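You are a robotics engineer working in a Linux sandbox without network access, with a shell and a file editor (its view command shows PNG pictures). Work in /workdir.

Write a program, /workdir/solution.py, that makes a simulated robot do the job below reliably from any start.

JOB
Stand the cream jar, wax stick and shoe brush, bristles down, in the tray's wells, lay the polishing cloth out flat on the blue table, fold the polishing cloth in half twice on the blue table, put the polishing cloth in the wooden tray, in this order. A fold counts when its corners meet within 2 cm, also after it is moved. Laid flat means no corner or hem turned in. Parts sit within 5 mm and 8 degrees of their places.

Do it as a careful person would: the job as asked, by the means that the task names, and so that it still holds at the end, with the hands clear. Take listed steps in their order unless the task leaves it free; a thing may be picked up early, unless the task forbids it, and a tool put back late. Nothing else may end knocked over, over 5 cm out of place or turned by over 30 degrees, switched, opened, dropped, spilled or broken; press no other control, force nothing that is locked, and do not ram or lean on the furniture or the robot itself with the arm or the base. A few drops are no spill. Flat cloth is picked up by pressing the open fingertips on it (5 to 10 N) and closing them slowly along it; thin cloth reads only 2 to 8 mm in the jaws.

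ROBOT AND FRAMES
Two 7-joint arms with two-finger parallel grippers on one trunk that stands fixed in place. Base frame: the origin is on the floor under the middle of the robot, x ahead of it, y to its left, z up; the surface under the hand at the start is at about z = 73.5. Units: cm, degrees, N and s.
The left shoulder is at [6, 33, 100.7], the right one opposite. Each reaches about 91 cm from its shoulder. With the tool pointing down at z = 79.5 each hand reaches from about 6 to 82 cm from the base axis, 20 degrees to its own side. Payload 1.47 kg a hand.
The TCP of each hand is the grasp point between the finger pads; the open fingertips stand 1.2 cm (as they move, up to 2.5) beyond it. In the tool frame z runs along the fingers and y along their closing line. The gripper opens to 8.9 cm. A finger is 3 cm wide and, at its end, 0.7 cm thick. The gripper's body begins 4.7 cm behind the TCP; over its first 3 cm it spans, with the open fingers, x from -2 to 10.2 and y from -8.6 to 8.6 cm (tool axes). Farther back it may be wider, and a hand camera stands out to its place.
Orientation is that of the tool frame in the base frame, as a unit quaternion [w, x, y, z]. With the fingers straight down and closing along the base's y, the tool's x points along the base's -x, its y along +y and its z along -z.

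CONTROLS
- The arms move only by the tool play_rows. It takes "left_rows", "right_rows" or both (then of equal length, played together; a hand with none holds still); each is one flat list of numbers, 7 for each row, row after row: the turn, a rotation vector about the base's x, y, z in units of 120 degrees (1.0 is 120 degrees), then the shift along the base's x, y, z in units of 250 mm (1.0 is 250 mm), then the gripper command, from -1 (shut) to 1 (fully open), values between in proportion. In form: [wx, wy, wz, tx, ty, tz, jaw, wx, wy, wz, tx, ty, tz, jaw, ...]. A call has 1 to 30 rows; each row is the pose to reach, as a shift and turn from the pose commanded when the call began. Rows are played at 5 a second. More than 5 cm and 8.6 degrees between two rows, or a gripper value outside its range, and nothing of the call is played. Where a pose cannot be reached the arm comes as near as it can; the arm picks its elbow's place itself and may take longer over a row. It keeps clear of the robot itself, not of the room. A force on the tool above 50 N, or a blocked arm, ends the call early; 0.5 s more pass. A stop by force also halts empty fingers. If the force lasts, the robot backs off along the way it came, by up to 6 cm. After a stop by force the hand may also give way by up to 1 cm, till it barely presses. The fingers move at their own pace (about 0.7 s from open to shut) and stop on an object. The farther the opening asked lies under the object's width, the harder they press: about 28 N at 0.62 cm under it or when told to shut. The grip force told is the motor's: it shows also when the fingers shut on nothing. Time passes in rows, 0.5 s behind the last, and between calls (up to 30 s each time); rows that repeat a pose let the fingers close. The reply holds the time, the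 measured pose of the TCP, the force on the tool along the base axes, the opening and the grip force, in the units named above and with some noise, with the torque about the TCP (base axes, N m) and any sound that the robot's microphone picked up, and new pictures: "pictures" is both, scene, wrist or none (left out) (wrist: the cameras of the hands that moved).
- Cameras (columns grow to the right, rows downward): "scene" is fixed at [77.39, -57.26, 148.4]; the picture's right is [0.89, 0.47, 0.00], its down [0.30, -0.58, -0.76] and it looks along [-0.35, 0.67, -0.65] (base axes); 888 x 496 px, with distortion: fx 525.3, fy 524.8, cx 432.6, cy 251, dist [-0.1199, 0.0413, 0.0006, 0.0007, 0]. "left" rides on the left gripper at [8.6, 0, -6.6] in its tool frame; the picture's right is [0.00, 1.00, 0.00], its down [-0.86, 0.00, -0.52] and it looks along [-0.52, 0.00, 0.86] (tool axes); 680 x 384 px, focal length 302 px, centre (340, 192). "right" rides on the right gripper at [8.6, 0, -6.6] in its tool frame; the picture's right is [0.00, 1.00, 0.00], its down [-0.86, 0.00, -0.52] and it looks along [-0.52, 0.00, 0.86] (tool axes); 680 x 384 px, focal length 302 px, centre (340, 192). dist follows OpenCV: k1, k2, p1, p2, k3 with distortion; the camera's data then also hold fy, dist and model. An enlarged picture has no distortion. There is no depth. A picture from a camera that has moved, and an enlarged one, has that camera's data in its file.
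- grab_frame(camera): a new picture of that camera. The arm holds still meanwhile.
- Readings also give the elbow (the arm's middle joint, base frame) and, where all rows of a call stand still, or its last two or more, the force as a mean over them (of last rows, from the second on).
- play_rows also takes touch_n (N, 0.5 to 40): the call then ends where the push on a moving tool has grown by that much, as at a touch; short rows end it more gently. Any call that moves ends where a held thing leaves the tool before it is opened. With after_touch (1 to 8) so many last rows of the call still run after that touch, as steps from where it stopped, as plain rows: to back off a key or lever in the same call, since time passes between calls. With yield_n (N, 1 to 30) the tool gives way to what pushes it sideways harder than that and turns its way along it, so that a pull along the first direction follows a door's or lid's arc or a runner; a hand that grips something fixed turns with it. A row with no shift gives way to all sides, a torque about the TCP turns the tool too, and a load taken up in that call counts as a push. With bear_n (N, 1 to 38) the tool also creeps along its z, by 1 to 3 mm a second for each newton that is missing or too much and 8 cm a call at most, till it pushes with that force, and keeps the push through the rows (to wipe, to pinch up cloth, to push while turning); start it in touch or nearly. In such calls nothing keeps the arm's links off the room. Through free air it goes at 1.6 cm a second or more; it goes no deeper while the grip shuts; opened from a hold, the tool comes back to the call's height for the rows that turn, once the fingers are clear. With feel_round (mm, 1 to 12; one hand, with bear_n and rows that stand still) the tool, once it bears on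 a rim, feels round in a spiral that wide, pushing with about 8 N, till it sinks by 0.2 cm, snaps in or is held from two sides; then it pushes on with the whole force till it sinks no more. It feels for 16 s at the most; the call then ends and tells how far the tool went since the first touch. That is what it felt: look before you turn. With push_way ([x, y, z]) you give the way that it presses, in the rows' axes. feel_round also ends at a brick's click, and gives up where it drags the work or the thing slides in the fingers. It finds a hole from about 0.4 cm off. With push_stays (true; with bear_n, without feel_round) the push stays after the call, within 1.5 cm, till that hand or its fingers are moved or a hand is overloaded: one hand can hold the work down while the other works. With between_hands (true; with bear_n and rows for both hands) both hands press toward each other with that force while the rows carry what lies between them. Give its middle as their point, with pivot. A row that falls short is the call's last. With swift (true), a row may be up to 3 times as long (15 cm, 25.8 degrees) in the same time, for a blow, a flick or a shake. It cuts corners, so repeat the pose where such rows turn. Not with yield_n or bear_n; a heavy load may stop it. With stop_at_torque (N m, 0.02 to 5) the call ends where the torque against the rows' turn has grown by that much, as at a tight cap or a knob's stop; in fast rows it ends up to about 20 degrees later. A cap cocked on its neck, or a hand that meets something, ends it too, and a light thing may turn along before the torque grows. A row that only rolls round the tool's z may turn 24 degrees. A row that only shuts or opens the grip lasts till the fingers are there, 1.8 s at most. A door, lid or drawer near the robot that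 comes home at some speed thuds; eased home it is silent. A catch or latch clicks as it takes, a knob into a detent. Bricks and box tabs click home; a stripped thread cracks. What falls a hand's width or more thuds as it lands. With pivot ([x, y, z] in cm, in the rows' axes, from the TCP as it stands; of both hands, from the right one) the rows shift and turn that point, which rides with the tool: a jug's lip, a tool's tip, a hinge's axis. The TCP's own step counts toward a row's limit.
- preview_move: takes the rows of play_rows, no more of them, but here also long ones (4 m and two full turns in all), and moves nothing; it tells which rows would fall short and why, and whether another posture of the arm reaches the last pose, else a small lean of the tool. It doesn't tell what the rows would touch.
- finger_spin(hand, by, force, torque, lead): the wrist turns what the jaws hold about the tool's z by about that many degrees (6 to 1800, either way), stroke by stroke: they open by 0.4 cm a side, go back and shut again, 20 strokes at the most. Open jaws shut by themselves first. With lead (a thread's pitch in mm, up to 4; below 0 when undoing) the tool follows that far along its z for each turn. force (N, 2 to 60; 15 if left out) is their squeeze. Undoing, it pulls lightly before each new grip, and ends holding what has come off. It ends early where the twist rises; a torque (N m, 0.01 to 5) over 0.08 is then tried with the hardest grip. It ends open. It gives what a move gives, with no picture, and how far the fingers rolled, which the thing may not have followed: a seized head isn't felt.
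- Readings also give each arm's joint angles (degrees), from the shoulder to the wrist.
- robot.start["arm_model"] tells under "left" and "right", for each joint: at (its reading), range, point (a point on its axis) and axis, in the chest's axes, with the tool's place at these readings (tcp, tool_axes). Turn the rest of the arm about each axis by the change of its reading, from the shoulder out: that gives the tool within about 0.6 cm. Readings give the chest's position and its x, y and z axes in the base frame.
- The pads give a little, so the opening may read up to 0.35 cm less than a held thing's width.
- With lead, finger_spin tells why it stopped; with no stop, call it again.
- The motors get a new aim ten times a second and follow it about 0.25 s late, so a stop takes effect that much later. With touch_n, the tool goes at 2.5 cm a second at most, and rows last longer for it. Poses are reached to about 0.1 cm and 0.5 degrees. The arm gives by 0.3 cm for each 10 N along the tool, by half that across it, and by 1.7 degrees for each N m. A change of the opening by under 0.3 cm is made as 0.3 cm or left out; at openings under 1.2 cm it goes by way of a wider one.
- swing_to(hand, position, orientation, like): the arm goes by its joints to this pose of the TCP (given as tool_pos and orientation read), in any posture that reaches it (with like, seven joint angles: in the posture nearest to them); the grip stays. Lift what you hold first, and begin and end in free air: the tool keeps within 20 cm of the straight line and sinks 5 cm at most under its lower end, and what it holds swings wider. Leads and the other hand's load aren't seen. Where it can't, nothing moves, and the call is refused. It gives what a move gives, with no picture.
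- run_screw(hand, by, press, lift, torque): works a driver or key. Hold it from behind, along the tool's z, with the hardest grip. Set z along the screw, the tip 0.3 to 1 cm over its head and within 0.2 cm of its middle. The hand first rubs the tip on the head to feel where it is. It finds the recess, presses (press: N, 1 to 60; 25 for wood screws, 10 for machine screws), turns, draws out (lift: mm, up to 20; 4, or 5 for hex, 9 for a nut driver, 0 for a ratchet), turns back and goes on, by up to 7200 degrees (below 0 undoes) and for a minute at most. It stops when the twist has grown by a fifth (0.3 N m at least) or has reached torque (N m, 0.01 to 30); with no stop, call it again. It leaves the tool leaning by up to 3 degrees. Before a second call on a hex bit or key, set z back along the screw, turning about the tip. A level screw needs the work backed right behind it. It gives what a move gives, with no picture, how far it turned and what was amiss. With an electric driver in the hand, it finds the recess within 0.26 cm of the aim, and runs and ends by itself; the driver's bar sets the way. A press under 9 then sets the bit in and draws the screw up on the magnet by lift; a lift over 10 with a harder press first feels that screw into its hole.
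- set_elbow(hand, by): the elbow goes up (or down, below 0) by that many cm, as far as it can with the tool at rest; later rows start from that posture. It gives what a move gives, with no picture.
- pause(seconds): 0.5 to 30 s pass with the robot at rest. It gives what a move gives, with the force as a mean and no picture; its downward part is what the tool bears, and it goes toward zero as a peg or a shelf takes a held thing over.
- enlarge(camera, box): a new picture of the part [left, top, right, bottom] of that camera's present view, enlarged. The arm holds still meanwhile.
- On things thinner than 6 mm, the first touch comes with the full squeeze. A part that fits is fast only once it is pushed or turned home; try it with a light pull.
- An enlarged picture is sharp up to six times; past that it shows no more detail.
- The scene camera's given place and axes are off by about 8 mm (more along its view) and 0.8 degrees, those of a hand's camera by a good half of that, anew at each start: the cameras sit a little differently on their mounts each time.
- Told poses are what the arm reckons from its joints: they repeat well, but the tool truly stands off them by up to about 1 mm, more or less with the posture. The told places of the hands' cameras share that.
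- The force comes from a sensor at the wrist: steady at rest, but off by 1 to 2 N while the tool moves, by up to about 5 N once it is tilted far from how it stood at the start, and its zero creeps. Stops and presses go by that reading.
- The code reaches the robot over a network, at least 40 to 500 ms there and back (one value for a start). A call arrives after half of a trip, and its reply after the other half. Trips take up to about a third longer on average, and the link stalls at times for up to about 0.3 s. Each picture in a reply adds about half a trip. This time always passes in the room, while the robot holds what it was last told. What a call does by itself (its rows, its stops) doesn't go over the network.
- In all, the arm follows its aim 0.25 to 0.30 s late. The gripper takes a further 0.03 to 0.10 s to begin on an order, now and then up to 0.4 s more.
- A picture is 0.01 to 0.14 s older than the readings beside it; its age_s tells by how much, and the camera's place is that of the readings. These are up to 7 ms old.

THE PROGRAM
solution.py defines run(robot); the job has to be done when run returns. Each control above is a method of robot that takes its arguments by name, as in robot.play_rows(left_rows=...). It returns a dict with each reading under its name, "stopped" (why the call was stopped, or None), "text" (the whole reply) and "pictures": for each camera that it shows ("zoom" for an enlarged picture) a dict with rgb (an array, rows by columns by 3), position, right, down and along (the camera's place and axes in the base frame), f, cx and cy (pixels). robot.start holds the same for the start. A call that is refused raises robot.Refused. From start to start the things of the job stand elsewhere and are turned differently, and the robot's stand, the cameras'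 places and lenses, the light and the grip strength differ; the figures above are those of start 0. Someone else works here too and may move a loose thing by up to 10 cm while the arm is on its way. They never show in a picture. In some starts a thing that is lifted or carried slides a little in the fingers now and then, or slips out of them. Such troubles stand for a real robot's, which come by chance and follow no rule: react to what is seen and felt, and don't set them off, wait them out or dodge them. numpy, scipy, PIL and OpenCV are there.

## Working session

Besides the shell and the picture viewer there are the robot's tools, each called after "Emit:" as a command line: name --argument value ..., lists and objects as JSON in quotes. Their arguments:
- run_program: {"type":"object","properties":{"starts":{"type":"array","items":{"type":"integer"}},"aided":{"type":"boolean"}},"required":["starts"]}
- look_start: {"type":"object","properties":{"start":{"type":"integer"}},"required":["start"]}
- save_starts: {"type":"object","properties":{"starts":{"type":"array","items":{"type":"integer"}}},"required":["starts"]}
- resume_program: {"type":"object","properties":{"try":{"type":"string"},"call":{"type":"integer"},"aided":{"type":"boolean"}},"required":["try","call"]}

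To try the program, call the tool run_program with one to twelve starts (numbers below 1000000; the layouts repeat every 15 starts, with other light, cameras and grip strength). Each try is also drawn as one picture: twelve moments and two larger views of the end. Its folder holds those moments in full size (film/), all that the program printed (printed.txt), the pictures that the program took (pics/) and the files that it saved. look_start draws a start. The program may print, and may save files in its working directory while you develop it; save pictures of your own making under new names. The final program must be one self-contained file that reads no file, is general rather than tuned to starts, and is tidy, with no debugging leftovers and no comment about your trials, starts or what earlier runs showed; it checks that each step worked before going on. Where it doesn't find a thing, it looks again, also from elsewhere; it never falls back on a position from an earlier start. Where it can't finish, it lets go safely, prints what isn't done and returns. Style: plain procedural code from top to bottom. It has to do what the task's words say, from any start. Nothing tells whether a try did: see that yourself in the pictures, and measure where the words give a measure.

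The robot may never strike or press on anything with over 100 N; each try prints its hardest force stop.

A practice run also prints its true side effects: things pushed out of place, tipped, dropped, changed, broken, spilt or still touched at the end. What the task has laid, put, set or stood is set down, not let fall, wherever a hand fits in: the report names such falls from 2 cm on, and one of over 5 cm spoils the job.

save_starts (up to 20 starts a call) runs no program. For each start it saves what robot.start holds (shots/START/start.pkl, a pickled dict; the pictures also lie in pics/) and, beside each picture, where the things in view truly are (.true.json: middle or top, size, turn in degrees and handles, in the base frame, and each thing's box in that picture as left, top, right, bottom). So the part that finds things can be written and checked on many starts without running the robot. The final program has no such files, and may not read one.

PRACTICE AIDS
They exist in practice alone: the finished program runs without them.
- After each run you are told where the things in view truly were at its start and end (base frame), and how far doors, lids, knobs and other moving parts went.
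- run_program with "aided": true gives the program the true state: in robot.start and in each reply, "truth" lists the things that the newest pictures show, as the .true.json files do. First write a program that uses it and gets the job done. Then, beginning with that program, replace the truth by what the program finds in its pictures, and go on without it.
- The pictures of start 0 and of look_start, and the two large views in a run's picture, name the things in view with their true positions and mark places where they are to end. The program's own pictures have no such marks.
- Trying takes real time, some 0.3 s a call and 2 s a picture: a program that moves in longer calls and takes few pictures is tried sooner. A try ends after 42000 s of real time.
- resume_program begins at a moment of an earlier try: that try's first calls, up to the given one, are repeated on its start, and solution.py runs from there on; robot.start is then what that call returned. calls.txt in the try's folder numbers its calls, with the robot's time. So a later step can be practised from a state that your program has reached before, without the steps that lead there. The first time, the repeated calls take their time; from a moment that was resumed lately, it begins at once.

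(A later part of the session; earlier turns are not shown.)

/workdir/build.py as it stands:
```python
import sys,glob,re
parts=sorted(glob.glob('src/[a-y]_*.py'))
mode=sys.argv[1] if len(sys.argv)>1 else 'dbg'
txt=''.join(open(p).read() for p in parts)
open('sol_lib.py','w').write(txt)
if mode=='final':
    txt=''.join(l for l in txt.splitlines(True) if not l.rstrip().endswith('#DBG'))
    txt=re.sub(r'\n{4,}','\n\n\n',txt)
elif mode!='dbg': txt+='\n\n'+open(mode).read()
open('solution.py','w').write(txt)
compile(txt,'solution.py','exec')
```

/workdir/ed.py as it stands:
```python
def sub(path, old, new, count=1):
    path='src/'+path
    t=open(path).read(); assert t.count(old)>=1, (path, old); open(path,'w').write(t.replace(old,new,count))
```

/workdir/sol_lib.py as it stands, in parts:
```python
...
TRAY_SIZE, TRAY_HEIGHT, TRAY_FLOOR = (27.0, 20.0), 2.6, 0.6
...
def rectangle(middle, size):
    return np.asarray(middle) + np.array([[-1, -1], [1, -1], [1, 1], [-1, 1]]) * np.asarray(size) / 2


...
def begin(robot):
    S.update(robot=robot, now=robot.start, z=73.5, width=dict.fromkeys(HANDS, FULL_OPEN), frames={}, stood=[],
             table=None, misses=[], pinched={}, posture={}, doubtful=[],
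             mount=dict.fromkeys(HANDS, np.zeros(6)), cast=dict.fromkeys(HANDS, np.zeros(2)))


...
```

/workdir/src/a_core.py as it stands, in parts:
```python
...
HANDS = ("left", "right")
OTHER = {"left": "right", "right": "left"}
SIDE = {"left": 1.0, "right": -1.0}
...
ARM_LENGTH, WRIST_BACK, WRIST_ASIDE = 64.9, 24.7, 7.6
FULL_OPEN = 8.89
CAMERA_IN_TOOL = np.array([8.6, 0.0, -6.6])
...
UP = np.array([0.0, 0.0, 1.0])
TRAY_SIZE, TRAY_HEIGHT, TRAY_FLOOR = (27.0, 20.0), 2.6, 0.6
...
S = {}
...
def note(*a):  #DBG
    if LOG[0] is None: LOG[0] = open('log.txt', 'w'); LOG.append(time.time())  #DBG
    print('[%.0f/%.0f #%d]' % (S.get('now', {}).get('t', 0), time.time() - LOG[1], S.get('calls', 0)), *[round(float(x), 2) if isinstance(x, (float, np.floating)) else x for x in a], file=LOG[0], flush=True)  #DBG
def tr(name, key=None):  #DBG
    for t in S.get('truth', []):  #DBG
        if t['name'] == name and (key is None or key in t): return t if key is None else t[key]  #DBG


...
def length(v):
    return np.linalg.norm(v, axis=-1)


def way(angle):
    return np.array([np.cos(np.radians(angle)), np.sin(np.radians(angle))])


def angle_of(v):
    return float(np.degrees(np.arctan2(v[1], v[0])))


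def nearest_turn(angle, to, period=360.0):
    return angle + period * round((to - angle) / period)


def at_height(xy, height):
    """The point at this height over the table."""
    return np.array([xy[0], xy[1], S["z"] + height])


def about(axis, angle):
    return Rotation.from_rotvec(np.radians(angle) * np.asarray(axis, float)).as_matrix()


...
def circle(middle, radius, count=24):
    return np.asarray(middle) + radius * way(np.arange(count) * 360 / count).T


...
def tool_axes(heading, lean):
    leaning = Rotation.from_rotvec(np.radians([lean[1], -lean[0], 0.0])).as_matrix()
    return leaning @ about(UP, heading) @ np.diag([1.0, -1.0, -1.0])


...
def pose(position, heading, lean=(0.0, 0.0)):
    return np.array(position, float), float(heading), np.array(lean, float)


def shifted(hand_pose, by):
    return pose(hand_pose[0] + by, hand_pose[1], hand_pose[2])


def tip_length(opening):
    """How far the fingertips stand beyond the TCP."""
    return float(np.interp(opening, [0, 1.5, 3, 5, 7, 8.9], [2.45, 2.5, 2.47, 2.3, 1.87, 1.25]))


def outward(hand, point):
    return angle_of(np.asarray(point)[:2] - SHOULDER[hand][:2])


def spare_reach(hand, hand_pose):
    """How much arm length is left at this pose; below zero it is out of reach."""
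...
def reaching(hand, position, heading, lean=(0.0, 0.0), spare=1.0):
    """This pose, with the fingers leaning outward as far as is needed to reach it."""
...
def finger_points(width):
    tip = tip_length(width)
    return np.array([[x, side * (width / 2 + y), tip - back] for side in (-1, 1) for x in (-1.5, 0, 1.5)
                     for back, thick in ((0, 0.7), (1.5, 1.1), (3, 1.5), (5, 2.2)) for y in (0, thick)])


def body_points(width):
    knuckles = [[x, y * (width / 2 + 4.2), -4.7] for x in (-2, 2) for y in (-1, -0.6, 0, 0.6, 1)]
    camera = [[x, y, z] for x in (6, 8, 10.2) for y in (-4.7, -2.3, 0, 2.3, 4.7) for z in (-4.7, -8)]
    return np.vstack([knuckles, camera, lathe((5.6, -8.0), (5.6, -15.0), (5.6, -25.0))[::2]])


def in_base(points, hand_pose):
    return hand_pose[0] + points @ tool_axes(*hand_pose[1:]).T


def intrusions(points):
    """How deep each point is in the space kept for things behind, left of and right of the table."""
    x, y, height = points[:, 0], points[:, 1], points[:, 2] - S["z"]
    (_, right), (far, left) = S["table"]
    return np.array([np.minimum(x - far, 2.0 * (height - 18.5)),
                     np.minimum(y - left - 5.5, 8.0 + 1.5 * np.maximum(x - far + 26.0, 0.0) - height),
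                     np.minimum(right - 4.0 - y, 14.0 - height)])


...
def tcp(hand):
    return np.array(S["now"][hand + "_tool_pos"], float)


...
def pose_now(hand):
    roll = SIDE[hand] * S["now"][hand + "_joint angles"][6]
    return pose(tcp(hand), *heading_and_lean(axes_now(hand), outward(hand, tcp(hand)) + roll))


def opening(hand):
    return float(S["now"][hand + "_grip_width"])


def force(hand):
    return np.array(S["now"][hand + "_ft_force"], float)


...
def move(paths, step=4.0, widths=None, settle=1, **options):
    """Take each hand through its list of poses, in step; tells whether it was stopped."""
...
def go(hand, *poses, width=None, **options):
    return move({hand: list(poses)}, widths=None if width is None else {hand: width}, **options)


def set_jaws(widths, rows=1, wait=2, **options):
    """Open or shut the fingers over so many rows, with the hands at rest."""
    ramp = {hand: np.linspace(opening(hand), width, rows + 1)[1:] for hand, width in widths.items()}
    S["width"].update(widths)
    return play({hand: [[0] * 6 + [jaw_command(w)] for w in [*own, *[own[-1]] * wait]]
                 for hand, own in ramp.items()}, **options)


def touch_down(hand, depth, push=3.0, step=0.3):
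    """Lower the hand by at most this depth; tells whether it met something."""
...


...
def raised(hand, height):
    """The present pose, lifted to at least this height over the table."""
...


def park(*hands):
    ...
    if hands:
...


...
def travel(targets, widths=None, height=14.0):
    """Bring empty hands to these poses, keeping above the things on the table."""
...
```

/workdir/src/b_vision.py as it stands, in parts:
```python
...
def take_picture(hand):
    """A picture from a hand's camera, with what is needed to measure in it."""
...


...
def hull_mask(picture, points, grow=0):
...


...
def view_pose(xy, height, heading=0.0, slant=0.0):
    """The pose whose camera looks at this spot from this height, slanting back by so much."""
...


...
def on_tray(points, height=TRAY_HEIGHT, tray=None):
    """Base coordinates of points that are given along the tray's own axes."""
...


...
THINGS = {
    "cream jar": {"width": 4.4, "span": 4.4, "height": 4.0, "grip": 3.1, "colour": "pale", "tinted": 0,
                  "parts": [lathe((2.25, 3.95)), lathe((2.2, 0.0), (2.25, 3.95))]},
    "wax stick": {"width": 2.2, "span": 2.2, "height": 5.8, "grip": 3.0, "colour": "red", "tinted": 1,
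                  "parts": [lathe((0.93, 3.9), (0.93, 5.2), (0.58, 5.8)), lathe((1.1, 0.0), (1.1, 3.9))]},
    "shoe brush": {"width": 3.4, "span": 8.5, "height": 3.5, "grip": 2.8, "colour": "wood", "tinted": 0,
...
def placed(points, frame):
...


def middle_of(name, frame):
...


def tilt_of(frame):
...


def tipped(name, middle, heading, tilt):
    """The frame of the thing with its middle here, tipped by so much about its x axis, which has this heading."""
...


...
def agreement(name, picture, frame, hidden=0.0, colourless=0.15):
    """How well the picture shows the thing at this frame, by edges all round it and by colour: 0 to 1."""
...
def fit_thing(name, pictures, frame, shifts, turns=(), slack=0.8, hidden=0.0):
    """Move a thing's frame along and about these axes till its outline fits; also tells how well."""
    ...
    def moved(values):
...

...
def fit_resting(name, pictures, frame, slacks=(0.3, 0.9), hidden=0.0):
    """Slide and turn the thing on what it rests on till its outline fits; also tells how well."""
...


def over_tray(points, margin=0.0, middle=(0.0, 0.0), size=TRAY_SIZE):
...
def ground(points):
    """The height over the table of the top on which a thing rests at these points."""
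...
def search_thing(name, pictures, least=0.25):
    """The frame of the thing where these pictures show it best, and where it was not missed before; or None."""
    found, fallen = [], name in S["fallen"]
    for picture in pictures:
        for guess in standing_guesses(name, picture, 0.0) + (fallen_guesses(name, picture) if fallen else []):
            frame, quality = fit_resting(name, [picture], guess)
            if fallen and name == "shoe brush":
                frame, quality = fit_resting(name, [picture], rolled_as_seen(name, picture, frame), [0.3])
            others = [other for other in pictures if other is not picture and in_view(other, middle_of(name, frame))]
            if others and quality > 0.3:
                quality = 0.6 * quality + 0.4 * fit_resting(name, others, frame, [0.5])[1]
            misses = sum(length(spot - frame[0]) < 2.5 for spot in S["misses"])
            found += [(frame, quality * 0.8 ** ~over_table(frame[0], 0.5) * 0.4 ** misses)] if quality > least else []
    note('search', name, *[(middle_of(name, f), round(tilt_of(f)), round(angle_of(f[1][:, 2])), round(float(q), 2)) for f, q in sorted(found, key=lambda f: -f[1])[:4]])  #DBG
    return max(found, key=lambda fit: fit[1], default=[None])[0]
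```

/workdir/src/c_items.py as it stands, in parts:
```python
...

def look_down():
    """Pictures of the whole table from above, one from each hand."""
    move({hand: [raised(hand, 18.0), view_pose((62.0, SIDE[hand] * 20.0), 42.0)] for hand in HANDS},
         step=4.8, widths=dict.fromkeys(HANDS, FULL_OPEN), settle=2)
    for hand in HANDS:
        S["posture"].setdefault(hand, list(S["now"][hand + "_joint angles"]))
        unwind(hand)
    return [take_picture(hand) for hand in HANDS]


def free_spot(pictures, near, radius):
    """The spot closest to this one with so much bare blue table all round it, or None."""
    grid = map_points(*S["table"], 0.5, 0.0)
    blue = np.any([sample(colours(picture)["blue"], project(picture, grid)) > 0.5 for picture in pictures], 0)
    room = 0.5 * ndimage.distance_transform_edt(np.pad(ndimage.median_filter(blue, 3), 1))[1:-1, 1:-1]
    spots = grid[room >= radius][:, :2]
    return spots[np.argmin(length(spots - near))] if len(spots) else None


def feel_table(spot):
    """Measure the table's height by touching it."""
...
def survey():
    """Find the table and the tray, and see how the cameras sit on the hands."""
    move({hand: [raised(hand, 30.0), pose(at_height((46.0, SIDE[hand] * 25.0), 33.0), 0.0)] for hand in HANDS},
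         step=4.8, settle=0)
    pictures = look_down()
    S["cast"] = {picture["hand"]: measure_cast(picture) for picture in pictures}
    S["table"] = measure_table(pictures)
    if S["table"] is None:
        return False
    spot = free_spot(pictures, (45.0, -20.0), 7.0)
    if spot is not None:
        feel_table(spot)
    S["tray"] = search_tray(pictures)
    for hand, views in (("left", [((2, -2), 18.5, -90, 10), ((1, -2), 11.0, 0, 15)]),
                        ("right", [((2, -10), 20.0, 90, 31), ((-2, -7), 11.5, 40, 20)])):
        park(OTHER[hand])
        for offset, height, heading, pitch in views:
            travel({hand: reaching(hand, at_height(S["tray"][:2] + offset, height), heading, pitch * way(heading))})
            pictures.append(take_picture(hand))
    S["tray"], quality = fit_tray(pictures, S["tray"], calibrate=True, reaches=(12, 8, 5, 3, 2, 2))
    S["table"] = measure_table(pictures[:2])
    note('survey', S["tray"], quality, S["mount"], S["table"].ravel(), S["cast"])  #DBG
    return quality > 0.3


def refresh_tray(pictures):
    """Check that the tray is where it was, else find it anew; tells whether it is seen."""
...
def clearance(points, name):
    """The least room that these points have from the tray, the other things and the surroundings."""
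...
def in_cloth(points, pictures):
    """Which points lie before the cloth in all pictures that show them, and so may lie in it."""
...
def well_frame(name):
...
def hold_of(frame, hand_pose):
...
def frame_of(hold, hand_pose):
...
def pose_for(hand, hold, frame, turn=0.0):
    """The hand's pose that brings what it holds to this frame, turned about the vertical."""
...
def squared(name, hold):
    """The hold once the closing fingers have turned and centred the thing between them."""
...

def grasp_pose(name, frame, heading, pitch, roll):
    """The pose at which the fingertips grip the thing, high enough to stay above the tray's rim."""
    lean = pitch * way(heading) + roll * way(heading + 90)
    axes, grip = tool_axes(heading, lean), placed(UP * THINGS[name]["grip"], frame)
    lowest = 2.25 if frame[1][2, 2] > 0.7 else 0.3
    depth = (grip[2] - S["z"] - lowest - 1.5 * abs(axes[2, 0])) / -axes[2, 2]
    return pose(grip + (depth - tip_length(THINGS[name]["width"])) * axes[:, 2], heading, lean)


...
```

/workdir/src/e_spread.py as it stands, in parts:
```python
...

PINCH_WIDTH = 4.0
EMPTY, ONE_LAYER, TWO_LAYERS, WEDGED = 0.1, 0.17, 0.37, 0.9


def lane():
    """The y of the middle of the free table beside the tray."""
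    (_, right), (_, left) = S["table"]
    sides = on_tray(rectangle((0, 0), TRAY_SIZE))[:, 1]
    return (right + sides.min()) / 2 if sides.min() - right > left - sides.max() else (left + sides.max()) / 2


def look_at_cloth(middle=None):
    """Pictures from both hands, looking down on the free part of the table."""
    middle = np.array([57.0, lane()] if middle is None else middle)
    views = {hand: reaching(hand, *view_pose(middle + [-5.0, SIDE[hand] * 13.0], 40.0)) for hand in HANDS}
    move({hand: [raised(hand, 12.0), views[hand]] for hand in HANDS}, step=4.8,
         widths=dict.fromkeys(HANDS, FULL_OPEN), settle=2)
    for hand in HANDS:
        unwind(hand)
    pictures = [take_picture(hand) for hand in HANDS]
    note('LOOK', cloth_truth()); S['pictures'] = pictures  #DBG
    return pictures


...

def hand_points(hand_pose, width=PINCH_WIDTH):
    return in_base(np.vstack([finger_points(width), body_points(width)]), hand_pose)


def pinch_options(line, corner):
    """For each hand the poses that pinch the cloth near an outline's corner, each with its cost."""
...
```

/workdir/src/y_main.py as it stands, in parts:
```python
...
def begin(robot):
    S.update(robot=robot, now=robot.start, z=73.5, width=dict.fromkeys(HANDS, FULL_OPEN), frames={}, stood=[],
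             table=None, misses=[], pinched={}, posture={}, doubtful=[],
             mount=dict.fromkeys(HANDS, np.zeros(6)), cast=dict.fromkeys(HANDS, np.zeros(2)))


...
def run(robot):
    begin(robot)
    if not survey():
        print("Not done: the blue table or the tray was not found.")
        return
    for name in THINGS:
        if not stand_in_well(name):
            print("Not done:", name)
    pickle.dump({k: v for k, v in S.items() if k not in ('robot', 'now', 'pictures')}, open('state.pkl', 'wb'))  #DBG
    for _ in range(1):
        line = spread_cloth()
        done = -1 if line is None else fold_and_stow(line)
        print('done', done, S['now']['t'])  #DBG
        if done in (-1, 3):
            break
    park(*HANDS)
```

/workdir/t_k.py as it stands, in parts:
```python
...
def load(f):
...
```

```bash
cd /workdir && python3 - <<'E'
from ed import sub
C='c_items.py'
t=open('src/'+C).read()
a=t.index('def grasp_pose(')
t=t[:a]+'''def is_tipped(frame):
    return tilt_of(frame) > 15


def girth(name, frame):
    """The thing's size between the fingers; a tipped one is gripped along the axis that it has tipped about."""
    return THINGS[name]["span" if is_tipped(frame) else "width"]


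def grasp_pose(name, frame, heading, pitch, roll):
    """The pose at which the fingertips grip the thing, a standing one high enough to stay above the tray's rim."""
    if is_tipped(frame) or name == "shoe brush":
        heading = nearest_turn(angle_of(frame[1][:, 0]) + 90.0 * is_tipped(frame), heading, 180.0)
    lean = pitch * way(heading) + roll * way(heading + 90)
    axes, grip, lowest = tool_axes(heading, lean), placed(UP * THINGS[name]["grip"], frame), frame[0][2] + 2.25
    if is_tipped(frame):
        grip = middle_of(name, frame)
        lowest = S["z"] + ground(grip) + 0.2
    depth = (grip[2] - lowest - 1.5 * abs(axes[2, 0])) / -axes[2, 2]
    return pose(grip + (depth - tip_length(girth(name, frame))) * axes[:, 2], heading, lean)


def righted(name, frame, spot):
    """The thing's frame once it is set down on this spot: upright, or on its side if it now lies on its back."""
    return tipped(name, at_height(spot, THINGS[name]["height"] / 2), 0.0, 90.0 * (tilt_of(frame) > 135))


def strain(hand, hand_pose):
    """A cost for poses near the end of the arm's reach or of the wrist's roll."""
    spare = min(spare_reach(hand, hand_pose), spare_reach(hand, shifted(hand_pose, 5 * UP)))
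    if spare < 0.4:
        return np.inf
    return max(0.0, 2.5 - spare) + max(0.0, abs(hand_pose[1] - outward(hand, hand_pose[0])) - 100) / 25


def best_turn(hand, name, hold, goal):
    """The turn of the thing at its goal that suits the hand best, with its cost."""
    options = []
    for turn in range(0, 360, 180 if name == "shoe brush" and over_tray(goal[0]) else 30):
        hand_pose = pose_for(hand, hold, goal, turn)
        room = clearance(hand_points(hand_pose, THINGS[name]["width"] + 1.4), name)
        options.append((strain(hand, hand_pose) + (np.inf if room < 0.3 else 6 * max(0.0, 0.8 - room))
                        + 0.5 * abs(way(hand_pose[1] - S["tray"][2])[0]), turn))
    return min(options)


def plan_grasp(name, frame, pictures):
    """The best hand, grasp and opening for the thing, and a spot to set it down first if need be; or None."""
    best, spot = (np.inf, None), free_spot(pictures, S["tray"][:2] + [0.0, -24.0], 7.0)
    lying, along = is_tipped(frame), angle_of(frame[1][:, 0])
    headings = along + np.arange(90 * lying, 360, 180 if lying or name == "shoe brush" else 15)
    leans = product(range(-35, 56, 5), [0]) if lying else product(range(-30, 31, 10), range(-20, 21, 4))
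    for hand, (pitch, roll), heading in product(HANDS, sorted(leans, key=length), headings):
        heading = nearest_turn(heading, outward(hand, frame[0]))
        hand_pose = grasp_pose(name, frame, heading, pitch, roll)
        cost, hold = strain(hand, hand_pose) + (pitch / 18) ** 2 + abs(roll) / 2, hold_of(frame, hand_pose)
        if cost >= best[0]:
            continue
        direct = np.inf if lying or abs(roll) > 4 else best_turn(hand, name, squared(name, hold), well_frame(name))[0]
        detour = np.inf if direct < 8 or spot is None else 8 + best_turn(hand, name, hold, righted(name, frame, spot))[0]
        for extra in (2.4, 1.4):
            width = min(girth(name, frame) + extra, FULL_OPEN)
            fingers, body = (np.vstack([in_base(points, shifted(hand_pose, lift * UP)) for lift in lifts])
                             for points, lifts in ((finger_points(width), (0, 2)), (body_points(width), (0,))))
            room = min(clearance(fingers, name), clearance(body, name) - 0.3)
            total = (cost + min(direct, detour) + 2.4 - extra + (np.inf if room < 0.2 else 4 * max(0.0, 0.8 - room))
                     + 0.5 * max(np.max(intrusions(body + 8 * UP)), 0.0)
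                     + 30 * in_cloth(fingers, pictures).mean() + 10 * in_cloth(body, pictures).mean())
            if total < best[0]:
                best = (total, (hand, (heading, pitch, roll), width, None if direct <= detour else spot))
    note('plan', name, best)  #DBG
    return best[1]


def look_closely(hand, name, frame):
    """The thing's frame as the hand's camera now sees it, or None; also the picture."""
    picture = take_picture(hand)
    seen, _ = fit_resting(name, [picture], frame)
    note('close', name, middle_of(name, seen), angle_of(seen[1][:, 0]), agreement(name, picture, seen, colourless=0.65), tr(name, 'centre'), tr(name, 'yaw'))  #DBG
    if agreement(name, picture, seen, colourless=0.65) < 0.36:
        S["misses"].append(frame[0])
        seen = search_thing(name, [picture], least=0.6)
    return seen, picture


def close_in(name, frame, pictures):
    """Bring a hand close over the thing, following it if it has moved; gives its frame and the plan, or None."""
    for _ in range(3):
        plan, planned = plan_grasp(name, frame, pictures), frame
        if plan is None:
            S["misses"].append(frame[0])
            return None
        hand, grasp, width, _ = plan
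        park(OTHER[hand])
        for above in (4.0, -1.0):
            over = shifted(grasp_pose(name, frame, *grasp), (THINGS[name]["height"] + above + 2 * is_tipped(frame)) * UP)
            if above > 0:
                travel({hand: reaching(hand, *over, spare=0.3)}, {hand: width})
            else:
                go(hand, over, step=2.0, settle=2)
            frame, picture = look_closely(hand, name, frame)
            if frame is None:
                return None
            if length(frame[0] - planned[0]) > 1.5:
                pictures = [*pictures, picture]
                break
        else:
            return frame, plan
    return None


def grip_thing(hand, name, frame, grasp):
    """Lower the hand and shut it on the thing; gives the hold, or None."""
    target = grasp_pose(name, frame, *grasp)
    go(hand, shifted(target, (tcp(hand)[2] - target[0][2] - 0.5) * UP), target, step=0.5, touch_n=6.0)
    if tcp(hand)[2] > target[0][2] + 0.5:
        return None
    set_jaws({hand: girth(name, frame) - 1.0}, rows=5, wait=3)
    note('gripped', opening(hand), S["now"][hand + "_grip_force"], force(hand))  #DBG
    if not holds(hand):
        return None
    if is_tipped(frame) or abs(grasp[2]) > 4:
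        return hold_of(frame, pose_now(hand))
    gripped = frame_of(squared(name, hold_of(frame, pose_now(hand))), pose_now(hand))
    seen, quality = fit_thing(name, [take_picture(hand)], gripped, np.append(way(target[1]), 0.0), slack=0.4)
    note('hold', seen[0] - gripped[0], quality, middle_of(name, seen), tr(name, 'centre'), tr(name, 'tilt'))  #DBG
    return hold_of(seen if quality > 0.45 else gripped, pose_now(hand))


def holds(hand):
    """Whether the jaws, told to shut to a centimetre under the thing's width, stand at that width."""
    return 0.5 < opening(hand) - S["width"][hand] < 1.35


def carry(hand, name, hold, target, pictures):
    """Lift the thing just over what is in its way and bring the hand to the target; tells whether it came along."""
    body = placed(np.vstack(THINGS[name]["parts"]), hold)
    ends = [pose_now(hand), target]
    lows = [in_base(body, end)[:, 2].min() - S["z"] for end in ends]
    for height in np.arange(TRAY_HEIGHT + 1.2, 11.0):
        over = [reaching(hand, *shifted(end, max(0.0, height - low) * UP), spare=0.3) for end, low in zip(ends, lows)]
        swept = np.vstack([in_base(body, [a + (b - a) * share for a, b in zip(*over)]) for share in np.linspace(0, 1, 20)])
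        if clearance(swept, name) > 1.0 and not in_cloth(swept[::3] - UP, pictures).any():
            break
    note('carry at', height)  #DBG
    return not (go(hand, over[0], step=1.5, settle=0) or not holds(hand)
                or go(hand, over[1], target, step=2.5, settle=2) or not holds(hand))


def lower_into(hand, target, depth):
    """Lower the thing from this depth over the target, feeling round for the well; tells whether it is in."""
    for offset in [np.zeros(2), *circle((0, 0), 0.25, 6)]:
        aim = shifted(target, np.append(offset, 0.0))
        go(hand, shifted(aim, depth * UP), step=1.0)
        go(hand, shifted(aim, -0.3 * UP), step=0.25, touch_n=3.0)
        note('lower', offset, tcp(hand)[2] - target[0][2], force(hand), S["now"][hand + "_torque"], opening(hand))  #DBG
        if tcp(hand)[2] - target[0][2] < 1.0:
            return True
        go(hand, shifted(pose_now(hand), 0.5 * UP), step=1.0, settle=0)
    return False


def put_in_well(hand, name, hold, pictures):
    """Carry the held thing to its well, see where that now is and lower it in; tells whether it went in."""
    rim = TRAY_HEIGHT - TRAY_FLOOR
    for _ in range(3):
        _, turn = best_turn(hand, name, hold, well_frame(name))
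        target = pose_for(hand, hold, well_frame(name), turn)
        if not carry(hand, name, hold, shifted(target, (rim + 1.5) * UP), pictures):
            return False
        picture = take_picture(hand)
        picture["clear"] &= ~hull_mask(picture, placed(np.vstack(THINGS[name]["parts"]), frame_of(hold, pose_now(hand))), 10)
        refresh_tray([picture])
        aim = pose_for(hand, hold, well_frame(name), turn)
        if length(aim[0] - target[0]) < 1.5:
            return lower_into(hand, aim, rim + 0.5)
    return False


def put_on_table(hand, name, hold, goal, pictures):
    """Set the held thing down at this frame, from where it can be taken with a better grasp."""
    target = pose_for(hand, hold, goal, best_turn(hand, name, hold, goal)[1])
    if carry(hand, name, hold, shifted(target, 2.0 * UP), pictures):
        touch_down(hand, 2.6)


def let_go(hand):
    set_jaws({hand: min(max(opening(hand), S["width"][hand] + 1.0) + 1.4, FULL_OPEN)}, rows=3)
    go(hand, raised(hand, 13.0), step=1.5)


def stands_in_well(name, pictures):
    frame, quality = fit_resting(name, pictures, well_frame(name), [0.4], hidden=2.0)
    note('in well', name, frame[0] - well_frame(name)[0], quality, tr(name, 'centre'), tr(name, 'tilt'))  #DBG
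    return quality > 0.3 and length(frame[0] - well_frame(name)[0]) < 0.5


def stand_in_well(name):
    """Find the thing, carry it to its well and check that it stands there."""
    lowered = False
    for attempt in range(10):
        pictures = look_down(attempt)
        refresh_tray(pictures)
        if lowered and stands_in_well(name, pictures):
            return True
        frames = {other: well_frame(other) if other in S["stood"] else search_thing(other, pictures) for other in THINGS}
        S["frames"] = {other: frame for other, frame in frames.items() if frame is not None}
        near = frames[name] and close_in(name, frames[name], pictures)
        if not near:
            continue
        frame, (hand, grasp, _, spot) = near
        hold = grip_thing(hand, name, frame, grasp)
        S["touched"].add(name)
        lowered = hold and spot is None and put_in_well(hand, name, hold, pictures)
        spot = free_spot(pictures, S["tray"][:2] + [0.0, -24.0], 7.0)
        if hold and holds(hand) and not lowered and spot is not None:
            put_on_table(hand, name, hold, righted(name, frame, spot), pictures)
        lowered = length((tcp(hand) - well_frame(name)[0])[:2]) < 3.0
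        let_go(hand)
        if lowered and stands_in_well(name, [take_picture(hand)]):
            return True
    return False
'''
t=t.replace('''def look_down():
    """Pictures of the whole table from above, one from each hand."""
    move({hand: [raised(hand, 18.0), view_pose((62.0, SIDE[hand] * 20.0), 42.0)] for hand in HANDS},
         step=4.8, widths=dict.fromkeys(HANDS, FULL_OPEN), settle=2)
''','''def look_down(attempt=0):
    """Pictures of the whole table from above, one from each hand; each attempt looks from elsewhere."""
    x, y, height = [(62.0, 0.0, 42.0), (54.0, 6.0, 42.0), (65.0, 10.0, 34.0), (47.0, -5.0, 42.0)][attempt % 4]
    move({hand: [raised(hand, 18.0), reaching(hand, *view_pose((x, y + SIDE[hand] * 20.0), height))] for hand in HANDS},
         step=4.8, widths=dict.fromkeys(HANDS, FULL_OPEN), settle=2)
''')
open('src/'+C,'w').write(t)
sub('e_spread.py','''def hand_points(hand_pose, width=PINCH_WIDTH):
    return in_base(np.vstack([finger_points(width), body_points(width)]), hand_pose)


''','')
sub('e_spread.py','PINCH_WIDTH = 4.0\n','')
sub('a_core.py','FULL_OPEN = 8.89','FULL_OPEN, PINCH_WIDTH = 8.89, 4.0')
sub('a_core.py','def intrusions(','''def hand_points(hand_pose, width=PINCH_WIDTH):
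    return in_base(np.vstack([finger_points(width), body_points(width)]), hand_pose)


def intrusions(''')
sub('b_vision.py','name in S["fallen"]','name in S["touched"]')
sub('y_main.py','stood=[],','stood=[], touched=set(),')
sub('y_main.py','''        if not stand_in_well(name):
''','''        if stand_in_well(name):
            S["stood"].append(name)
        else:
''')
E
python3 build.py; cat > t_m.py <<'E'
from t_k import *
L.note=lambda *a:print(a[1][:4],round(float(length(a[2])),1),round(a[3],2),end=' | ')
print('EMPTY/WRONG')
for f in sorted(glob.glob('runs/069_*/d*_fall.pkl')):
    d=load(f)
    for P in (d['pictures'][:2],d['pictures'][2:]): stands_in_well(d['name'],P)
    if d['name']=='shoe brush': print()
print('FULL')
for r in sorted(glob.glob('runs/062_*')):
    d=load(sorted(glob.glob(r+'/d*_spread.pkl'))[0])
    for n in THINGS: stands_in_well(n,d['pictures'])
    print()
E
python3 t_m.py; grep -h "in well" runs/0[1-6]*/log.txt | tr -d '[],' | awk '{print $5,$10}' | sort -k1,1 -k2,2n | awk '{a[$1]=a[$1]" "$2} END{for(k in a) print k, substr(a[k],1,80)}'
```

```text
EMPTY/WRONG
crea 0.2 0.1 | crea 0.2 0.15 | shoe 0.3 0.16 | shoe 0.3 0.28 | 
crea 0.3 0.42 | crea 0.3 0.39 | wax  0.2 0.07 | wax  0.1 0.06 | shoe 0.1 0.45 | shoe 0.1 0.35 | 
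crea 0.5 0.41 | crea 0.5 0.35 | wax  0.3 0.69 | wax  0.3 0.5 | shoe 0.2 0.19 | shoe 0.4 0.37 | 
crea 0.1 0.27 | crea 0.5 0.07 | wax  0.2 0.03 | wax  0.0 0.02 | shoe 0.2 0.4 | shoe 0.4 0.19 | 
crea 0.1 0.11 | crea 0.1 0.05 | wax  0.4 0.03 | wax  0.4 0.03 | shoe 0.2 0.15 | shoe 0.3 0.37 | 
crea 0.2 0.25 | crea 0.1 0.08 | shoe 0.2 0.39 | shoe 0.2 0.43 | 
crea 0.2 0.41 | crea 0.2 0.21 | wax  0.2 0.07 | wax  0.1 0.03 | shoe 0.1 0.2 | shoe 0.0 0.39 | 
crea 0.2 0.2 | crea 0.2 0.09 | wax  0.3 0.07 | wax  0.2 0.03 | shoe 0.3 0.26 | shoe 0.1 0.52 | 
FULL
crea 0.1 0.44 | wax  0.1 0.92 | shoe 0.2 0.41 | 
crea 0.1 0.8 | wax  0.1 0.08 | shoe 0.1 0.44 | 
crea 0.1 0.77 | wax  0.1 0.78 | shoe 0.2 0.45 | 
crea 0.2 0.8 | wax  0.2 0.55 | shoe 0.4 0.44 | 
crea 0.0 0.83 | wax  0.1 0.86 | shoe 0.1 0.47 | 
crea 0.0 0.8 | wax  0.0 0.82 | shoe 0.2 0.44 | 
crea 0.1 0.74 | wax  0.3 0.15 | shoe 0.2 0.46 | 
crea 0.2 0.8 | wax  0.2 0.67 | shoe 0.2 0.44 | 
crea 0.1 0.83 | wax  0.2 0.75 | shoe 0.3 0.24 | 
crea 0.0 0.72 | wax  0.1 0.61 | shoe 0.3 0.41 | 
crea 0.1 0.85 | wax  0.1 0.8 | shoe 0.2 0.43 | 
crea 0.0 0.8 | wax  0.1 0.77 | shoe 0.2 0.39 | 
cream  0.24 0.69 0.69 0.71 0.71 0.71 0.74 0.77 0.77 0.78 0.78 0.79 0.79 0.82 0.82 0.82
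wax  0.04 0.49 0.5 0.5 0.52 0.52 0.53 0.54 0.55 0.57 0.57 0.58 0.58 0.58 0.6 0.61 0.
shoe  0.67 0.67 0.69 0.7 0.71 0.75 0.76 0.76 0.77 0.77 0.78 0.79 0.81 0.81 0.82 0.83 
```

```bash
cd /workdir && python3 - <<'E'
from ed import sub
C='c_items.py'
t=open('src/'+C).read()
a=t.index('def stands_in_well(')
t=t[:a]+'''def stands_in_well(name, picture, felt):
    """Whether the picture shows the thing in its well; it has to be plainer if the thing was not felt to go in."""
    frame, quality = fit_resting(name, [picture], well_frame(name), [0.4], hidden=TRAY_HEIGHT - TRAY_FLOOR)
    note('in well', name, frame[0] - well_frame(name)[0], quality, tr(name, 'centre'), tr(name, 'tilt'))  #DBG
    return quality > (0.3 if felt or name == "wax stick" else 0.57) and length(frame[0] - well_frame(name)[0]) < 0.5


def stand_in_well(name):
    """Find the thing, carry it to its well and check that it stands there."""
    for attempt in range(10):
        pictures = look_down(attempt)
        refresh_tray(pictures)
        frames = {other: well_frame(other) if other in S["stood"] else search_thing(other, pictures) for other in THINGS}
        S["frames"] = {other: frame for other, frame in frames.items() if frame is not None}
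        S["spot"] = free_spot(pictures, (52.0, lane() + 10.0), 7.0)
        near = frames[name] and close_in(name, frames[name], pictures)
        if not near:
            continue
        hand, frame, grasp, direct = near
        S["touched"].add(name)
        hold = grip_thing(hand, name, frame, grasp)
        felt = hold and direct and put_in_well(hand, name, hold, pictures) and holds(hand)
        if hold and holds(hand) and not felt:
            put_on_table(hand, name, hold, righted(name, frame), pictures)
        over_well = length((tcp(hand) - well_frame(name)[0])[:2]) < 3.0
        let_go(hand)
        if over_well and stands_in_well(name, take_picture(hand), felt):
            return True
    return False
'''
open('src/'+C,'w').write(t)
sub(C,'''def righted(name, frame, spot):
    """The thing's frame once it is set down on this spot: upright, or on its side if it now lies on its back."""
    return tipped(name, at_height(spot, ''','''def righted(name, frame):
    """The thing's frame once it is set down on the free spot: upright, or on its side if it now lies on its back."""
    return tipped(name, at_height(S["spot"], ''')
sub(C,'''    """The best hand, grasp and opening for the thing, and a spot to set it down first if need be; or None."""
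    best, spot = (np.inf, None), free_spot(pictures, S["tray"][:2] + [0.0, -24.0], 7.0)
    lying, along = is_tipped(frame), angle_of(frame[1][:, 0])
''','''    """The best hand, grasp and opening for the thing, and whether it can go straight to its well so; or None."""
    best, lying, along = (np.inf, None), is_tipped(frame), angle_of(frame[1][:, 0])
''')
sub(C,'np.inf if direct < 8 or spot is None else 8 + best_turn(hand, name, hold, righted(name, frame, spot))[0]','np.inf if direct < 8 else 8 + best_turn(hand, name, hold, righted(name, frame))[0]')
sub(C,'width, None if direct <= detour else spot))','width, direct <= detour))')
sub(C,'''following it if it has moved; gives its frame and the plan, or None."""''','''following it if it has moved.

    Gives the hand, the thing's frame, the grasp and whether that suits the well; or None.
    """''')
sub(C,'hand, grasp, width, _ = plan','hand, grasp, width, direct = plan')
sub(C,'return frame, plan','return hand, frame, grasp, direct')
sub(C,'''    """The spot closest to this one with so much bare blue table all round it, or None."""''','''    """The spot closest to this one with so much bare blue table all round it, or with the most that there is."""''')
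sub(C,'''    spots = grid[room >= radius][:, :2]
    return spots[np.argmin(length(spots - near))] if len(spots) else None''','''    spots = grid[room >= min(radius, room.max())][:, :2]
    return spots[np.argmin(length(spots - near))]


def lane():
    """The y of the middle of the free table beside the tray."""
    (_, right), (_, left) = S["table"]
    sides = on_tray(rectangle((0, 0), TRAY_SIZE))[:, 1]
    return (right + sides.min()) / 2 if sides.min() - right > left - sides.max() else (left + sides.max()) / 2''')
sub(C,'''    spot = free_spot(pictures, (45.0, -20.0), 7.0)
    if spot is not None:
        feel_table(spot)
''','''    feel_table(free_spot(pictures, (45.0, -20.0), 7.0))
''')
t=open('src/e_spread.py').read();a=t.index('def lane(');b=t.index('def look_at_cloth');open('src/e_spread.py','w').write(t[:a]+t[b:])
E
cat > x1.py <<'E'
_put = put_in_well
dropped = set()
def put_in_well(hand, name, hold, pictures):
    if name in dropped: return _put(hand, name, hold, pictures)
    dropped.add(name)
    cost, turn = best_turn(hand, name, hold, well_frame(name))
    target = shifted(pose_for(hand, hold, well_frame(name), turn), 3.5 * UP)
    start = pose_now(hand)
    u = S['rng'].uniform(0.45, 1.0)
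    h = {'cream jar': 0.0, 'wax stick': 1.5, 'shoe brush': 2.0}[name]
    mid = pose([*(start[0] * (1 - u) + target[0] * u)[:2], target[0][2] + h], start[1] * (1 - u) + target[1] * u, start[2] * (1 - u) + target[2] * u)
    carry(hand, name, hold, mid, pictures)
    w = S['width'][hand]
    set_jaws({hand: w + 2.4}, rows=3); go(hand, raised(hand, 13.0), step=1.5); set_jaws({hand: w})
    return False
def run(robot):
    begin(robot)
    survey()
    S['rng'] = np.random.default_rng(int(abs(S['mount']['left'][0]) * 1e6))
    for name in THINGS:
        ok = stand_in_well(name); print(ok, end=' ')
        if ok: S['stood'].append(name)
E
python3 build.py x1.py; cat > t_m.py <<'E'
from t_k import *
for f in sorted(glob.glob('runs/069_*/d*_fall.pkl')):
    d=load(f);n=d['name'];S['touched']={n};S['misses']=[];P=d['pictures'][:2]
    L.note=lambda *a:None
    fr=search_thing(n,P)
    if fr is None: continue
    S['spot']=free_spot(P,(52,lane()+10),7);t=time.time();p=plan_grasp(n,fr,P)
    print(f[14:16],n[:4],round(tilt_of(fr)),p and (p[0],np.round(p[1]),round(p[2],1),bool(p[3])),round(time.time()-t,1))
E
python3 t_m.py
```

```text
0/ crea 0 ('left', array([0., 0., 0.]), 6.8, True) 0.4
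0/ shoe 87 None 0.1
11 crea 44 ('left', array([-87.,   5.,   0.]), 6.8, False) 0.3
11 wax  90 ('right', array([ 80., -20.,   0.]), 4.6, False) 0.4
11 shoe 87 None 0.1
2/ crea 40 ('left', array([-89.,   0.,   0.]), 6.8, False) 0.3
2/ wax  0 ('left', array([0., 0., 0.]), 4.6, True) 0.4
2/ shoe 87 None 0.2
4/ crea 0 ('left', array([0., 0., 0.]), 6.8, True) 0.4
4/ wax  0 ('left', array([0., 0., 0.]), 4.6, True) 0.4
4/ shoe 87 None 0.1
5/ crea 0 ('left', array([0., 0., 0.]), 6.8, True) 0.4
5/ wax  90 None 0.2
5/ shoe 87 None 0.1
6/ crea 0 ('left', array([0., 0., 0.]), 6.8, True) 0.4
6/ shoe 180 None 0.1
7/ crea 48 ('left', array([-42.,  10.,   0.]), 6.8, False) 0.2
7/ wax  0 ('left', array([0., 0., 0.]), 4.6, True) 0.4
7/ shoe 180 None 0.1
9/ crea 0 ('left', array([0., 0., 0.]), 6.8, True) 0.4
9/ shoe 87 None 0.1
```

```bash
cd /workdir && python3 - <<'E'
from ed import sub
C='c_items.py'
t=open('src/'+C).read();a=t.index('def righted(');b=t.index('def strain');open('src/'+C,'w').write(t[:a]+t[b:])
sub(C,'''lowest = S["z"] + ground(grip) + 0.2''','''lowest = max(S["z"] + ground(grip) + 0.2, grip[2] - 1.3)''')
sub(C,'''    """The turn of the thing at its goal that suits the hand best, with its cost."""
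    options = []
''','''    """The turn of the thing at its goal that suits the hand best, with its cost."""
    options, width = [], min(THINGS[name]["span" if abs(hold[1][1, 0]) > 0.7 else "width"] + 1.4, FULL_OPEN)
''')
sub(C,'hand_points(hand_pose, THINGS[name]["width"] + 1.4)','hand_points(hand_pose, width)')
sub(C,'''def plan_grasp(''','''def table_pose(hand, name, hold):
    """The cost and the pose of setting the thing down on the free spot: upright if it can be, else on its side."""
    options = []
    for tilt in (0.0, 90.0, -90.0):
        goal = tipped(name, at_height(S["spot"], THINGS[name]["width" if tilt else "height"] / 2), 0.0, tilt)
        cost, turn = best_turn(hand, name, hold, goal)
        options.append((cost + abs(tilt) / 4, pose_for(hand, hold, goal, turn)))
    return min(options, key=lambda option: option[0])


def plan_grasp(''')
sub(C,'8 + best_turn(hand, name, hold, righted(name, frame))[0]','8 + table_pose(hand, name, hold)[0]')
sub(C,'''def put_on_table(hand, name, hold, goal, pictures):
    """Set the held thing down at this frame, from where it can be taken with a better grasp."""
    target = pose_for(hand, hold, goal, best_turn(hand, name, hold, goal)[1])
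    if carry(hand, name, hold, shifted(target, 2.0 * UP), pictures):''','''def put_on_table(hand, name, hold, pictures):
    """Set the held thing down where it can be taken with a better grasp."""
    if carry(hand, name, hold, shifted(table_pose(hand, name, hold)[1], 2.0 * UP), pictures):''')
sub(C,'put_on_table(hand, name, hold, righted(name, frame), pictures)','put_on_table(hand, name, hold, pictures)')
E
python3 build.py x1.py; python3 t_m.py | grep -v " 0 "
```

```text
0/ shoe 87 ('left', array([-34.,   0.,   0.]), 8.9, False) 0.3
11 crea 44 ('left', array([-87.,   5.,   0.]), 6.8, False) 0.7
11 wax  90 ('right', array([ 80., -20.,   0.]), 4.6, False) 0.9
11 shoe 87 ('left', array([-12.,   0.,   0.]), 8.9, False) 0.2
2/ crea 40 ('left', array([-89.,   0.,   0.]), 6.8, False) 0.7
2/ shoe 87 None 0.6
4/ shoe 87 ('left', array([19.,  0.,  0.]), 8.9, False) 0.2
5/ wax  90 None 0.4
5/ shoe 87 ('left', array([ 5., 50.,  0.]), 8.9, False) 0.2
6/ shoe 180 ('left', array([4., 0., 0.]), 8.9, False) 0.2
7/ crea 48 ('left', array([-42.,  10.,   0.]), 6.8, False) 0.4
7/ shoe 180 ('left', array([-10.,   0.,   0.]), 8.9, False) 0.2
9/ shoe 87 ('left', array([-7.,  0.,  0.]), 8.9, False) 0.2
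```

Emit:
run_program --starts '[0,7,11]' --aided true

```text
start 0: the program ran to its end; ended at 446 s after 190 calls; force stops 0; side effects: none; picture: runs/070_start0/film.png
truly, at the start (base frame, cm): shoe brush middle [71.0, 24.0, 75.2], turned -90.0 degrees; cream jar middle [75.2, 15.1, 75.5], turned -47.0 degrees; wax stick middle [76.1, 22.1, 76.4], turned -179.0 degrees; polishing cloth middle [77.2, -7.7, 75.4], its own corners [[71.5, 2.2, 73.6], [76.1, -6.4, 73.6], [88.1, -13.0, 70.6], [70.2, -8.4, 73.8]], 25% lying open; blue table top [59.0, 0.5, 73.5], turned 0.0 degrees; wooden tray top [48.5, 20.0, 74.1], turned -90.0 degrees; guide plate middle [29.0, 59.5, 75.3], turned -90.0 degrees; top plate middle [37.2, 59.5, 75.8], turned -90.0 degrees; rib rest middle [29.0, 59.5, 74.1], turned -90.0 degrees; die base middle [46.5, 59.5, 78.6], turned -90.0 degrees; medium punch middle [33.2, 44.0, 76.5], turned -90.0 degrees; medium punch middle [37.6, 44.0, 76.5], turned -90.0 degrees; large punch middle [42.0, 44.0, 76.5], turned -90.0 degrees; small punch middle [35.4, 40.0, 76.5], turned -90.0 degrees; medium punch middle [46.4, 44.0, 76.5], turned -90.0 degrees; small punch middle [39.8, 40.0, 76.5], turned -90.0 degrees
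truly, at the end (base frame, cm): shoe brush middle [61.7, 24.6, 75.8], turned 90.0 degrees; cream jar middle [69.7, 16.0, 75.7], turned -90.0 degrees; wax stick middle [61.9, 12.3, 77.0], turned 23.0 degrees; polishing cloth middle [77.2, -7.7, 75.4], its own corners [[71.5, 2.2, 73.6], [76.1, -6.4, 73.6], [88.1, -13.0, 70.6], [70.2, -8.4, 73.8]], 25% lying open; blue table top [59.0, 0.5, 73.5], turned 0.0 degrees; wooden tray top [48.5, 20.0, 74.1], turned -90.0 degrees; wooden tray middle [52.0, 20.0, 74.8], turned -90.0 degrees; medium punch middle [48.6, 40.0, 76.5], turned -90.0 degrees; small punch middle [44.2, 40.0, 76.5], turned -90.0 degrees; medium punch middle [46.4, 44.0, 76.5], turned -90.0 degrees; small punch middle [39.8, 40.0, 76.5], turned -90.0 degrees; punch rack middle [42.0, 42.0, 74.6], turned -90.0 degrees; large punch middle [42.0, 44.0, 76.5], turned -90.0 degrees; small punch middle [35.4, 40.0, 76.5], turned -90.0 degrees; medium punch middle [37.6, 44.0, 76.5], turned -90.0 degrees; medium punch middle [33.2, 44.0, 76.5], turned -90.0 degrees
truly, parts that move: eighth strap end turns from 0 (shut) to 125 (open) degrees: 125 at the start, 125 to 125 on the way, 125 at the end; seventh strap end turns from 0 (shut) to 125 (open) degrees: 125 at the start, 125 to 125 on the way, 125 at the end; sixth strap end turns from 0 (shut) to 125 (open) degrees: 125 at the start, 125 to 125 on the way, 125 at the end; ninth strap end turns from 0 (shut) to 125 (open) degrees: 125 at the start, 125 to 125 on the way, 125 at the end; first strap end turns from 0 (shut) to 125 (open) degrees: 125 at the start, 125 to 125 on the way, 125 at the end; second strap end turns from 0 (shut) to 125 (open) degrees: 125 at the start, 125 to 125 on the way,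 125 at the end; third strap end turns from 0 (shut) to 125 (open) degrees: 125 at the start, 125 to 125 on the way, 125 at the end; fourth strap end turns from 0 (shut) to 125 (open) degrees: 125 at the start, 125 to 125 on the way, 125 at the end
False True True

start 7: the program ran to its end; ended at 447 s after 201 calls; force stops 0; side effects: none; picture: runs/070_start7/film.png
truly, at the start (base frame, cm): shoe brush middle [73.6, 15.7, 75.2], turned 111.0 degrees; cream jar middle [70.8, 6.2, 75.5], turned 71.0 degrees; wax stick middle [68.9, 25.0, 76.4], turned 7.0 degrees; polishing cloth middle [68.4, -8.8, 75.2], its own corners [[69.4, 3.1, 74.0], [70.0, -6.5, 73.6], [77.3, -18.2, 74.8], [60.7, -5.8, 73.6]], 27% lying open; blue table top [59.0, 0.5, 73.5], turned 0.0 degrees; wooden tray top [48.5, 20.0, 74.1], turned -90.0 degrees; ninth strap end middle [58.6, -38.8, 82.3], turned to 125.0 degrees (shut 0.0, open 125.0); first strap end middle [62.2, -38.3, 82.2], turned to 125.0 degrees (shut 0.0, open 125.0); eighth strap end middle [58.6, -45.2, 82.3], turned to 125.0 degrees (shut 0.0, open 125.0); small punch middle [39.8, 40.0, 76.5], turned -90.0 degrees; small punch middle [44.2, 40.0, 76.5], turned -90.0 degrees; small punch middle [35.4, 40.0, 76.5], turned -90.0 degrees; medium punch middle [48.6, 40.0, 76.5], turned -90.0 degrees; moulded upper middle [61.2, -42.1, 78.1], turned 0.0 degrees; wooden tray middle [52.0, 20.0, 74.8], turned -90.0 degrees; seventh strap end middle [62.9, -45.6, 82.2], turned to 125.0 degrees (shut 0.0, open 125.0)
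truly, at the end (base frame, cm): shoe brush middle [61.5, 22.3, 75.8], turned 85.0 degrees; cream jar middle [72.7, 7.1, 75.7], turned 103.0 degrees; wax stick middle [60.3, 9.7, 77.0], turned 102.0 degrees; polishing cloth middle [68.4, -8.8, 75.2], its own corners [[69.4, 3.1, 74.0], [70.0, -6.5, 73.6], [77.3, -18.2, 74.8], [60.7, -5.8, 73.6]], 27% lying open; wooden tray top [47.8, 18.8, 74.1], turned -95.0 degrees; wooden tray middle [51.3, 18.4, 74.8], turned -95.0 degrees; medium punch middle [48.6, 40.0, 76.5], turned -90.0 degrees; small punch middle [50.8, 44.0, 76.5], turned -90.0 degrees; small punch middle [44.2, 40.0, 76.5], turned -90.0 degrees; medium punch middle [46.4, 44.0, 76.5], turned -90.0 degrees; small punch middle [39.8, 40.0, 76.5], turned -90.0 degrees; punch rack middle [42.0, 42.0, 74.6], turned -90.0 degrees; large punch middle [42.0, 44.0, 76.5], turned -90.0 degrees; small punch middle [35.4, 40.0, 76.5], turned -90.0 degrees; eighth strap end middle [58.6, -45.2, 82.3], turned to 125.0 degrees (shut 0.0, open 125.0); medium punch middle [37.6, 44.0, 76.5], turned -90.0 degrees
truly, parts that move: ninth strap end turns from 0 (shut) to 125 (open) degrees: 125 at the start, 125 to 125 on the way, 125 at the end; first strap end turns from 0 (shut) to 125 (open) degrees: 125 at the start, 125 to 125 on the way, 125 at the end; eighth strap end turns from 0 (shut) to 125 (open) degrees: 125 at the start, 125 to 125 on the way, 125 at the end; seventh strap end turns from 0 (shut) to 125 (open) degrees: 125 at the start, 125 to 125 on the way, 125 at the end; fifth strap end turns from 0 (shut) to 125 (open) degrees: 125 at the start, 125 to 125 on the way, 125 at the end; sixth strap end turns from 0 (shut) to 125 (open) degrees: 125 at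 the start, 125 to 125 on the way, 125 at the end; second strap end turns from 0 (shut) to 125 (open) degrees: 125 at the start, 125 to 125 on the way, 125 at the end; third strap end turns from 0 (shut) to 125 (open) degrees: 125 at the start, 125 to 125 on the way, 125 at the end
False True True

start 11: the program ran to its end; ended at 437 s after 192 calls; force stops 0; side effects: none; picture: runs/070_start11/film.png
truly, at the start (base frame, cm): shoe brush middle [69.7, 4.5, 75.2], turned 22.0 degrees; cream jar middle [57.3, 3.3, 75.5], turned -127.0 degrees; wax stick middle [68.9, 26.7, 76.4], turned -94.0 degrees; polishing cloth middle [71.6, -14.1, 75.2], its own corners [[70.9, -4.1, 73.6], [72.5, -13.3, 73.6], [79.3, -21.3, 73.7], [63.4, -12.8, 73.9]], 20% lying open; blue table top [59.0, 0.5, 73.5], turned 0.0 degrees; wooden tray top [48.5, 20.0, 74.1], turned -90.0 degrees; top plate middle [37.2, 59.5, 75.8], turned -90.0 degrees; guide plate middle [29.0, 59.5, 75.3], turned -90.0 degrees; ninth strap end middle [58.6, -38.8, 82.3], turned to 125.0 degrees (shut 0.0, open 125.0); medium punch middle [33.2, 44.0, 76.5], turned -90.0 degrees; medium punch middle [37.6, 44.0, 76.5], turned -90.0 degrees; die base middle [46.5, 59.5, 78.6], turned -90.0 degrees; first strap end middle [62.2, -38.3, 82.2], turned to 125.0 degrees (shut 0.0, open 125.0); large punch middle [42.0, 44.0, 76.5], turned -90.0 degrees; small punch middle [35.4, 40.0, 76.5], turned -90.0 degrees; medium punch middle [46.4, 44.0, 76.5], turned -90.0 degrees
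truly, at the end (base frame, cm): shoe brush middle [61.8, 24.9, 75.8], turned 90.0 degrees; cream jar middle [61.8, 17.0, 76.1], turned 97.0 degrees; wax stick middle [61.8, 12.2, 77.0], turned 106.0 degrees; polishing cloth middle [71.6, -14.1, 75.2], its own corners [[70.9, -4.1, 73.6], [72.5, -13.3, 73.6], [79.3, -21.3, 73.7], [63.4, -12.8, 73.9]], 20% lying open; blue table top [59.0, 0.5, 73.5], turned 0.0 degrees; wooden tray top [48.5, 20.0, 74.1], turned -90.0 degrees; wooden tray middle [52.0, 20.0, 74.8], turned -90.0 degrees; small punch middle [44.2, 40.0, 76.5], turned -90.0 degrees; small punch middle [39.8, 40.0, 76.5], turned -90.0 degrees; punch rack middle [42.0, 42.0, 74.6], turned -90.0 degrees; large punch middle [42.0, 44.0, 76.5], turned -90.0 degrees; small punch middle [35.4, 40.0, 76.5], turned -90.0 degrees; medium punch middle [37.6, 44.0, 76.5], turned -90.0 degrees; eighth strap end middle [58.6, -45.2, 82.3], turned to 125.0 degrees (shut 0.0, open 125.0); ninth strap end middle [58.6, -38.8, 82.3], turned to 125.0 degrees (shut 0.0, open 125.0); medium punch middle [33.2, 44.0, 76.5], turned -90.0 degrees
truly, parts that move: ninth strap end turns from 0 (shut) to 125 (open) degrees: 125 at the start, 125 to 125 on the way, 125 at the end; first strap end turns from 0 (shut) to 125 (open) degrees: 125 at the start, 125 to 125 on the way, 125 at the end; second strap end turns from 0 (shut) to 125 (open) degrees: 125 at the start, 125 to 125 on the way, 125 at the end; eighth strap end turns from 0 (shut) to 125 (open) degrees: 125 at the start, 125 to 125 on the way, 125 at the end; third strap end turns from 0 (shut) to 125 (open) degrees: 125 at the start, 125 to 125 on the way, 125 at the end; fourth strap end turns from 0 (shut)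 to 125 (open) degrees: 125 at the start, 125 to 125 on the way, 125 at the end; fifth strap end turns from 0 (shut) to 125 (open) degrees: 125 at the start, 125 to 125 on the way, 125 at the end; seventh strap end turns from 0 (shut) to 125 (open) degrees: 125 at the start, 125 to 125 on the way, 125 at the end
True True True
```

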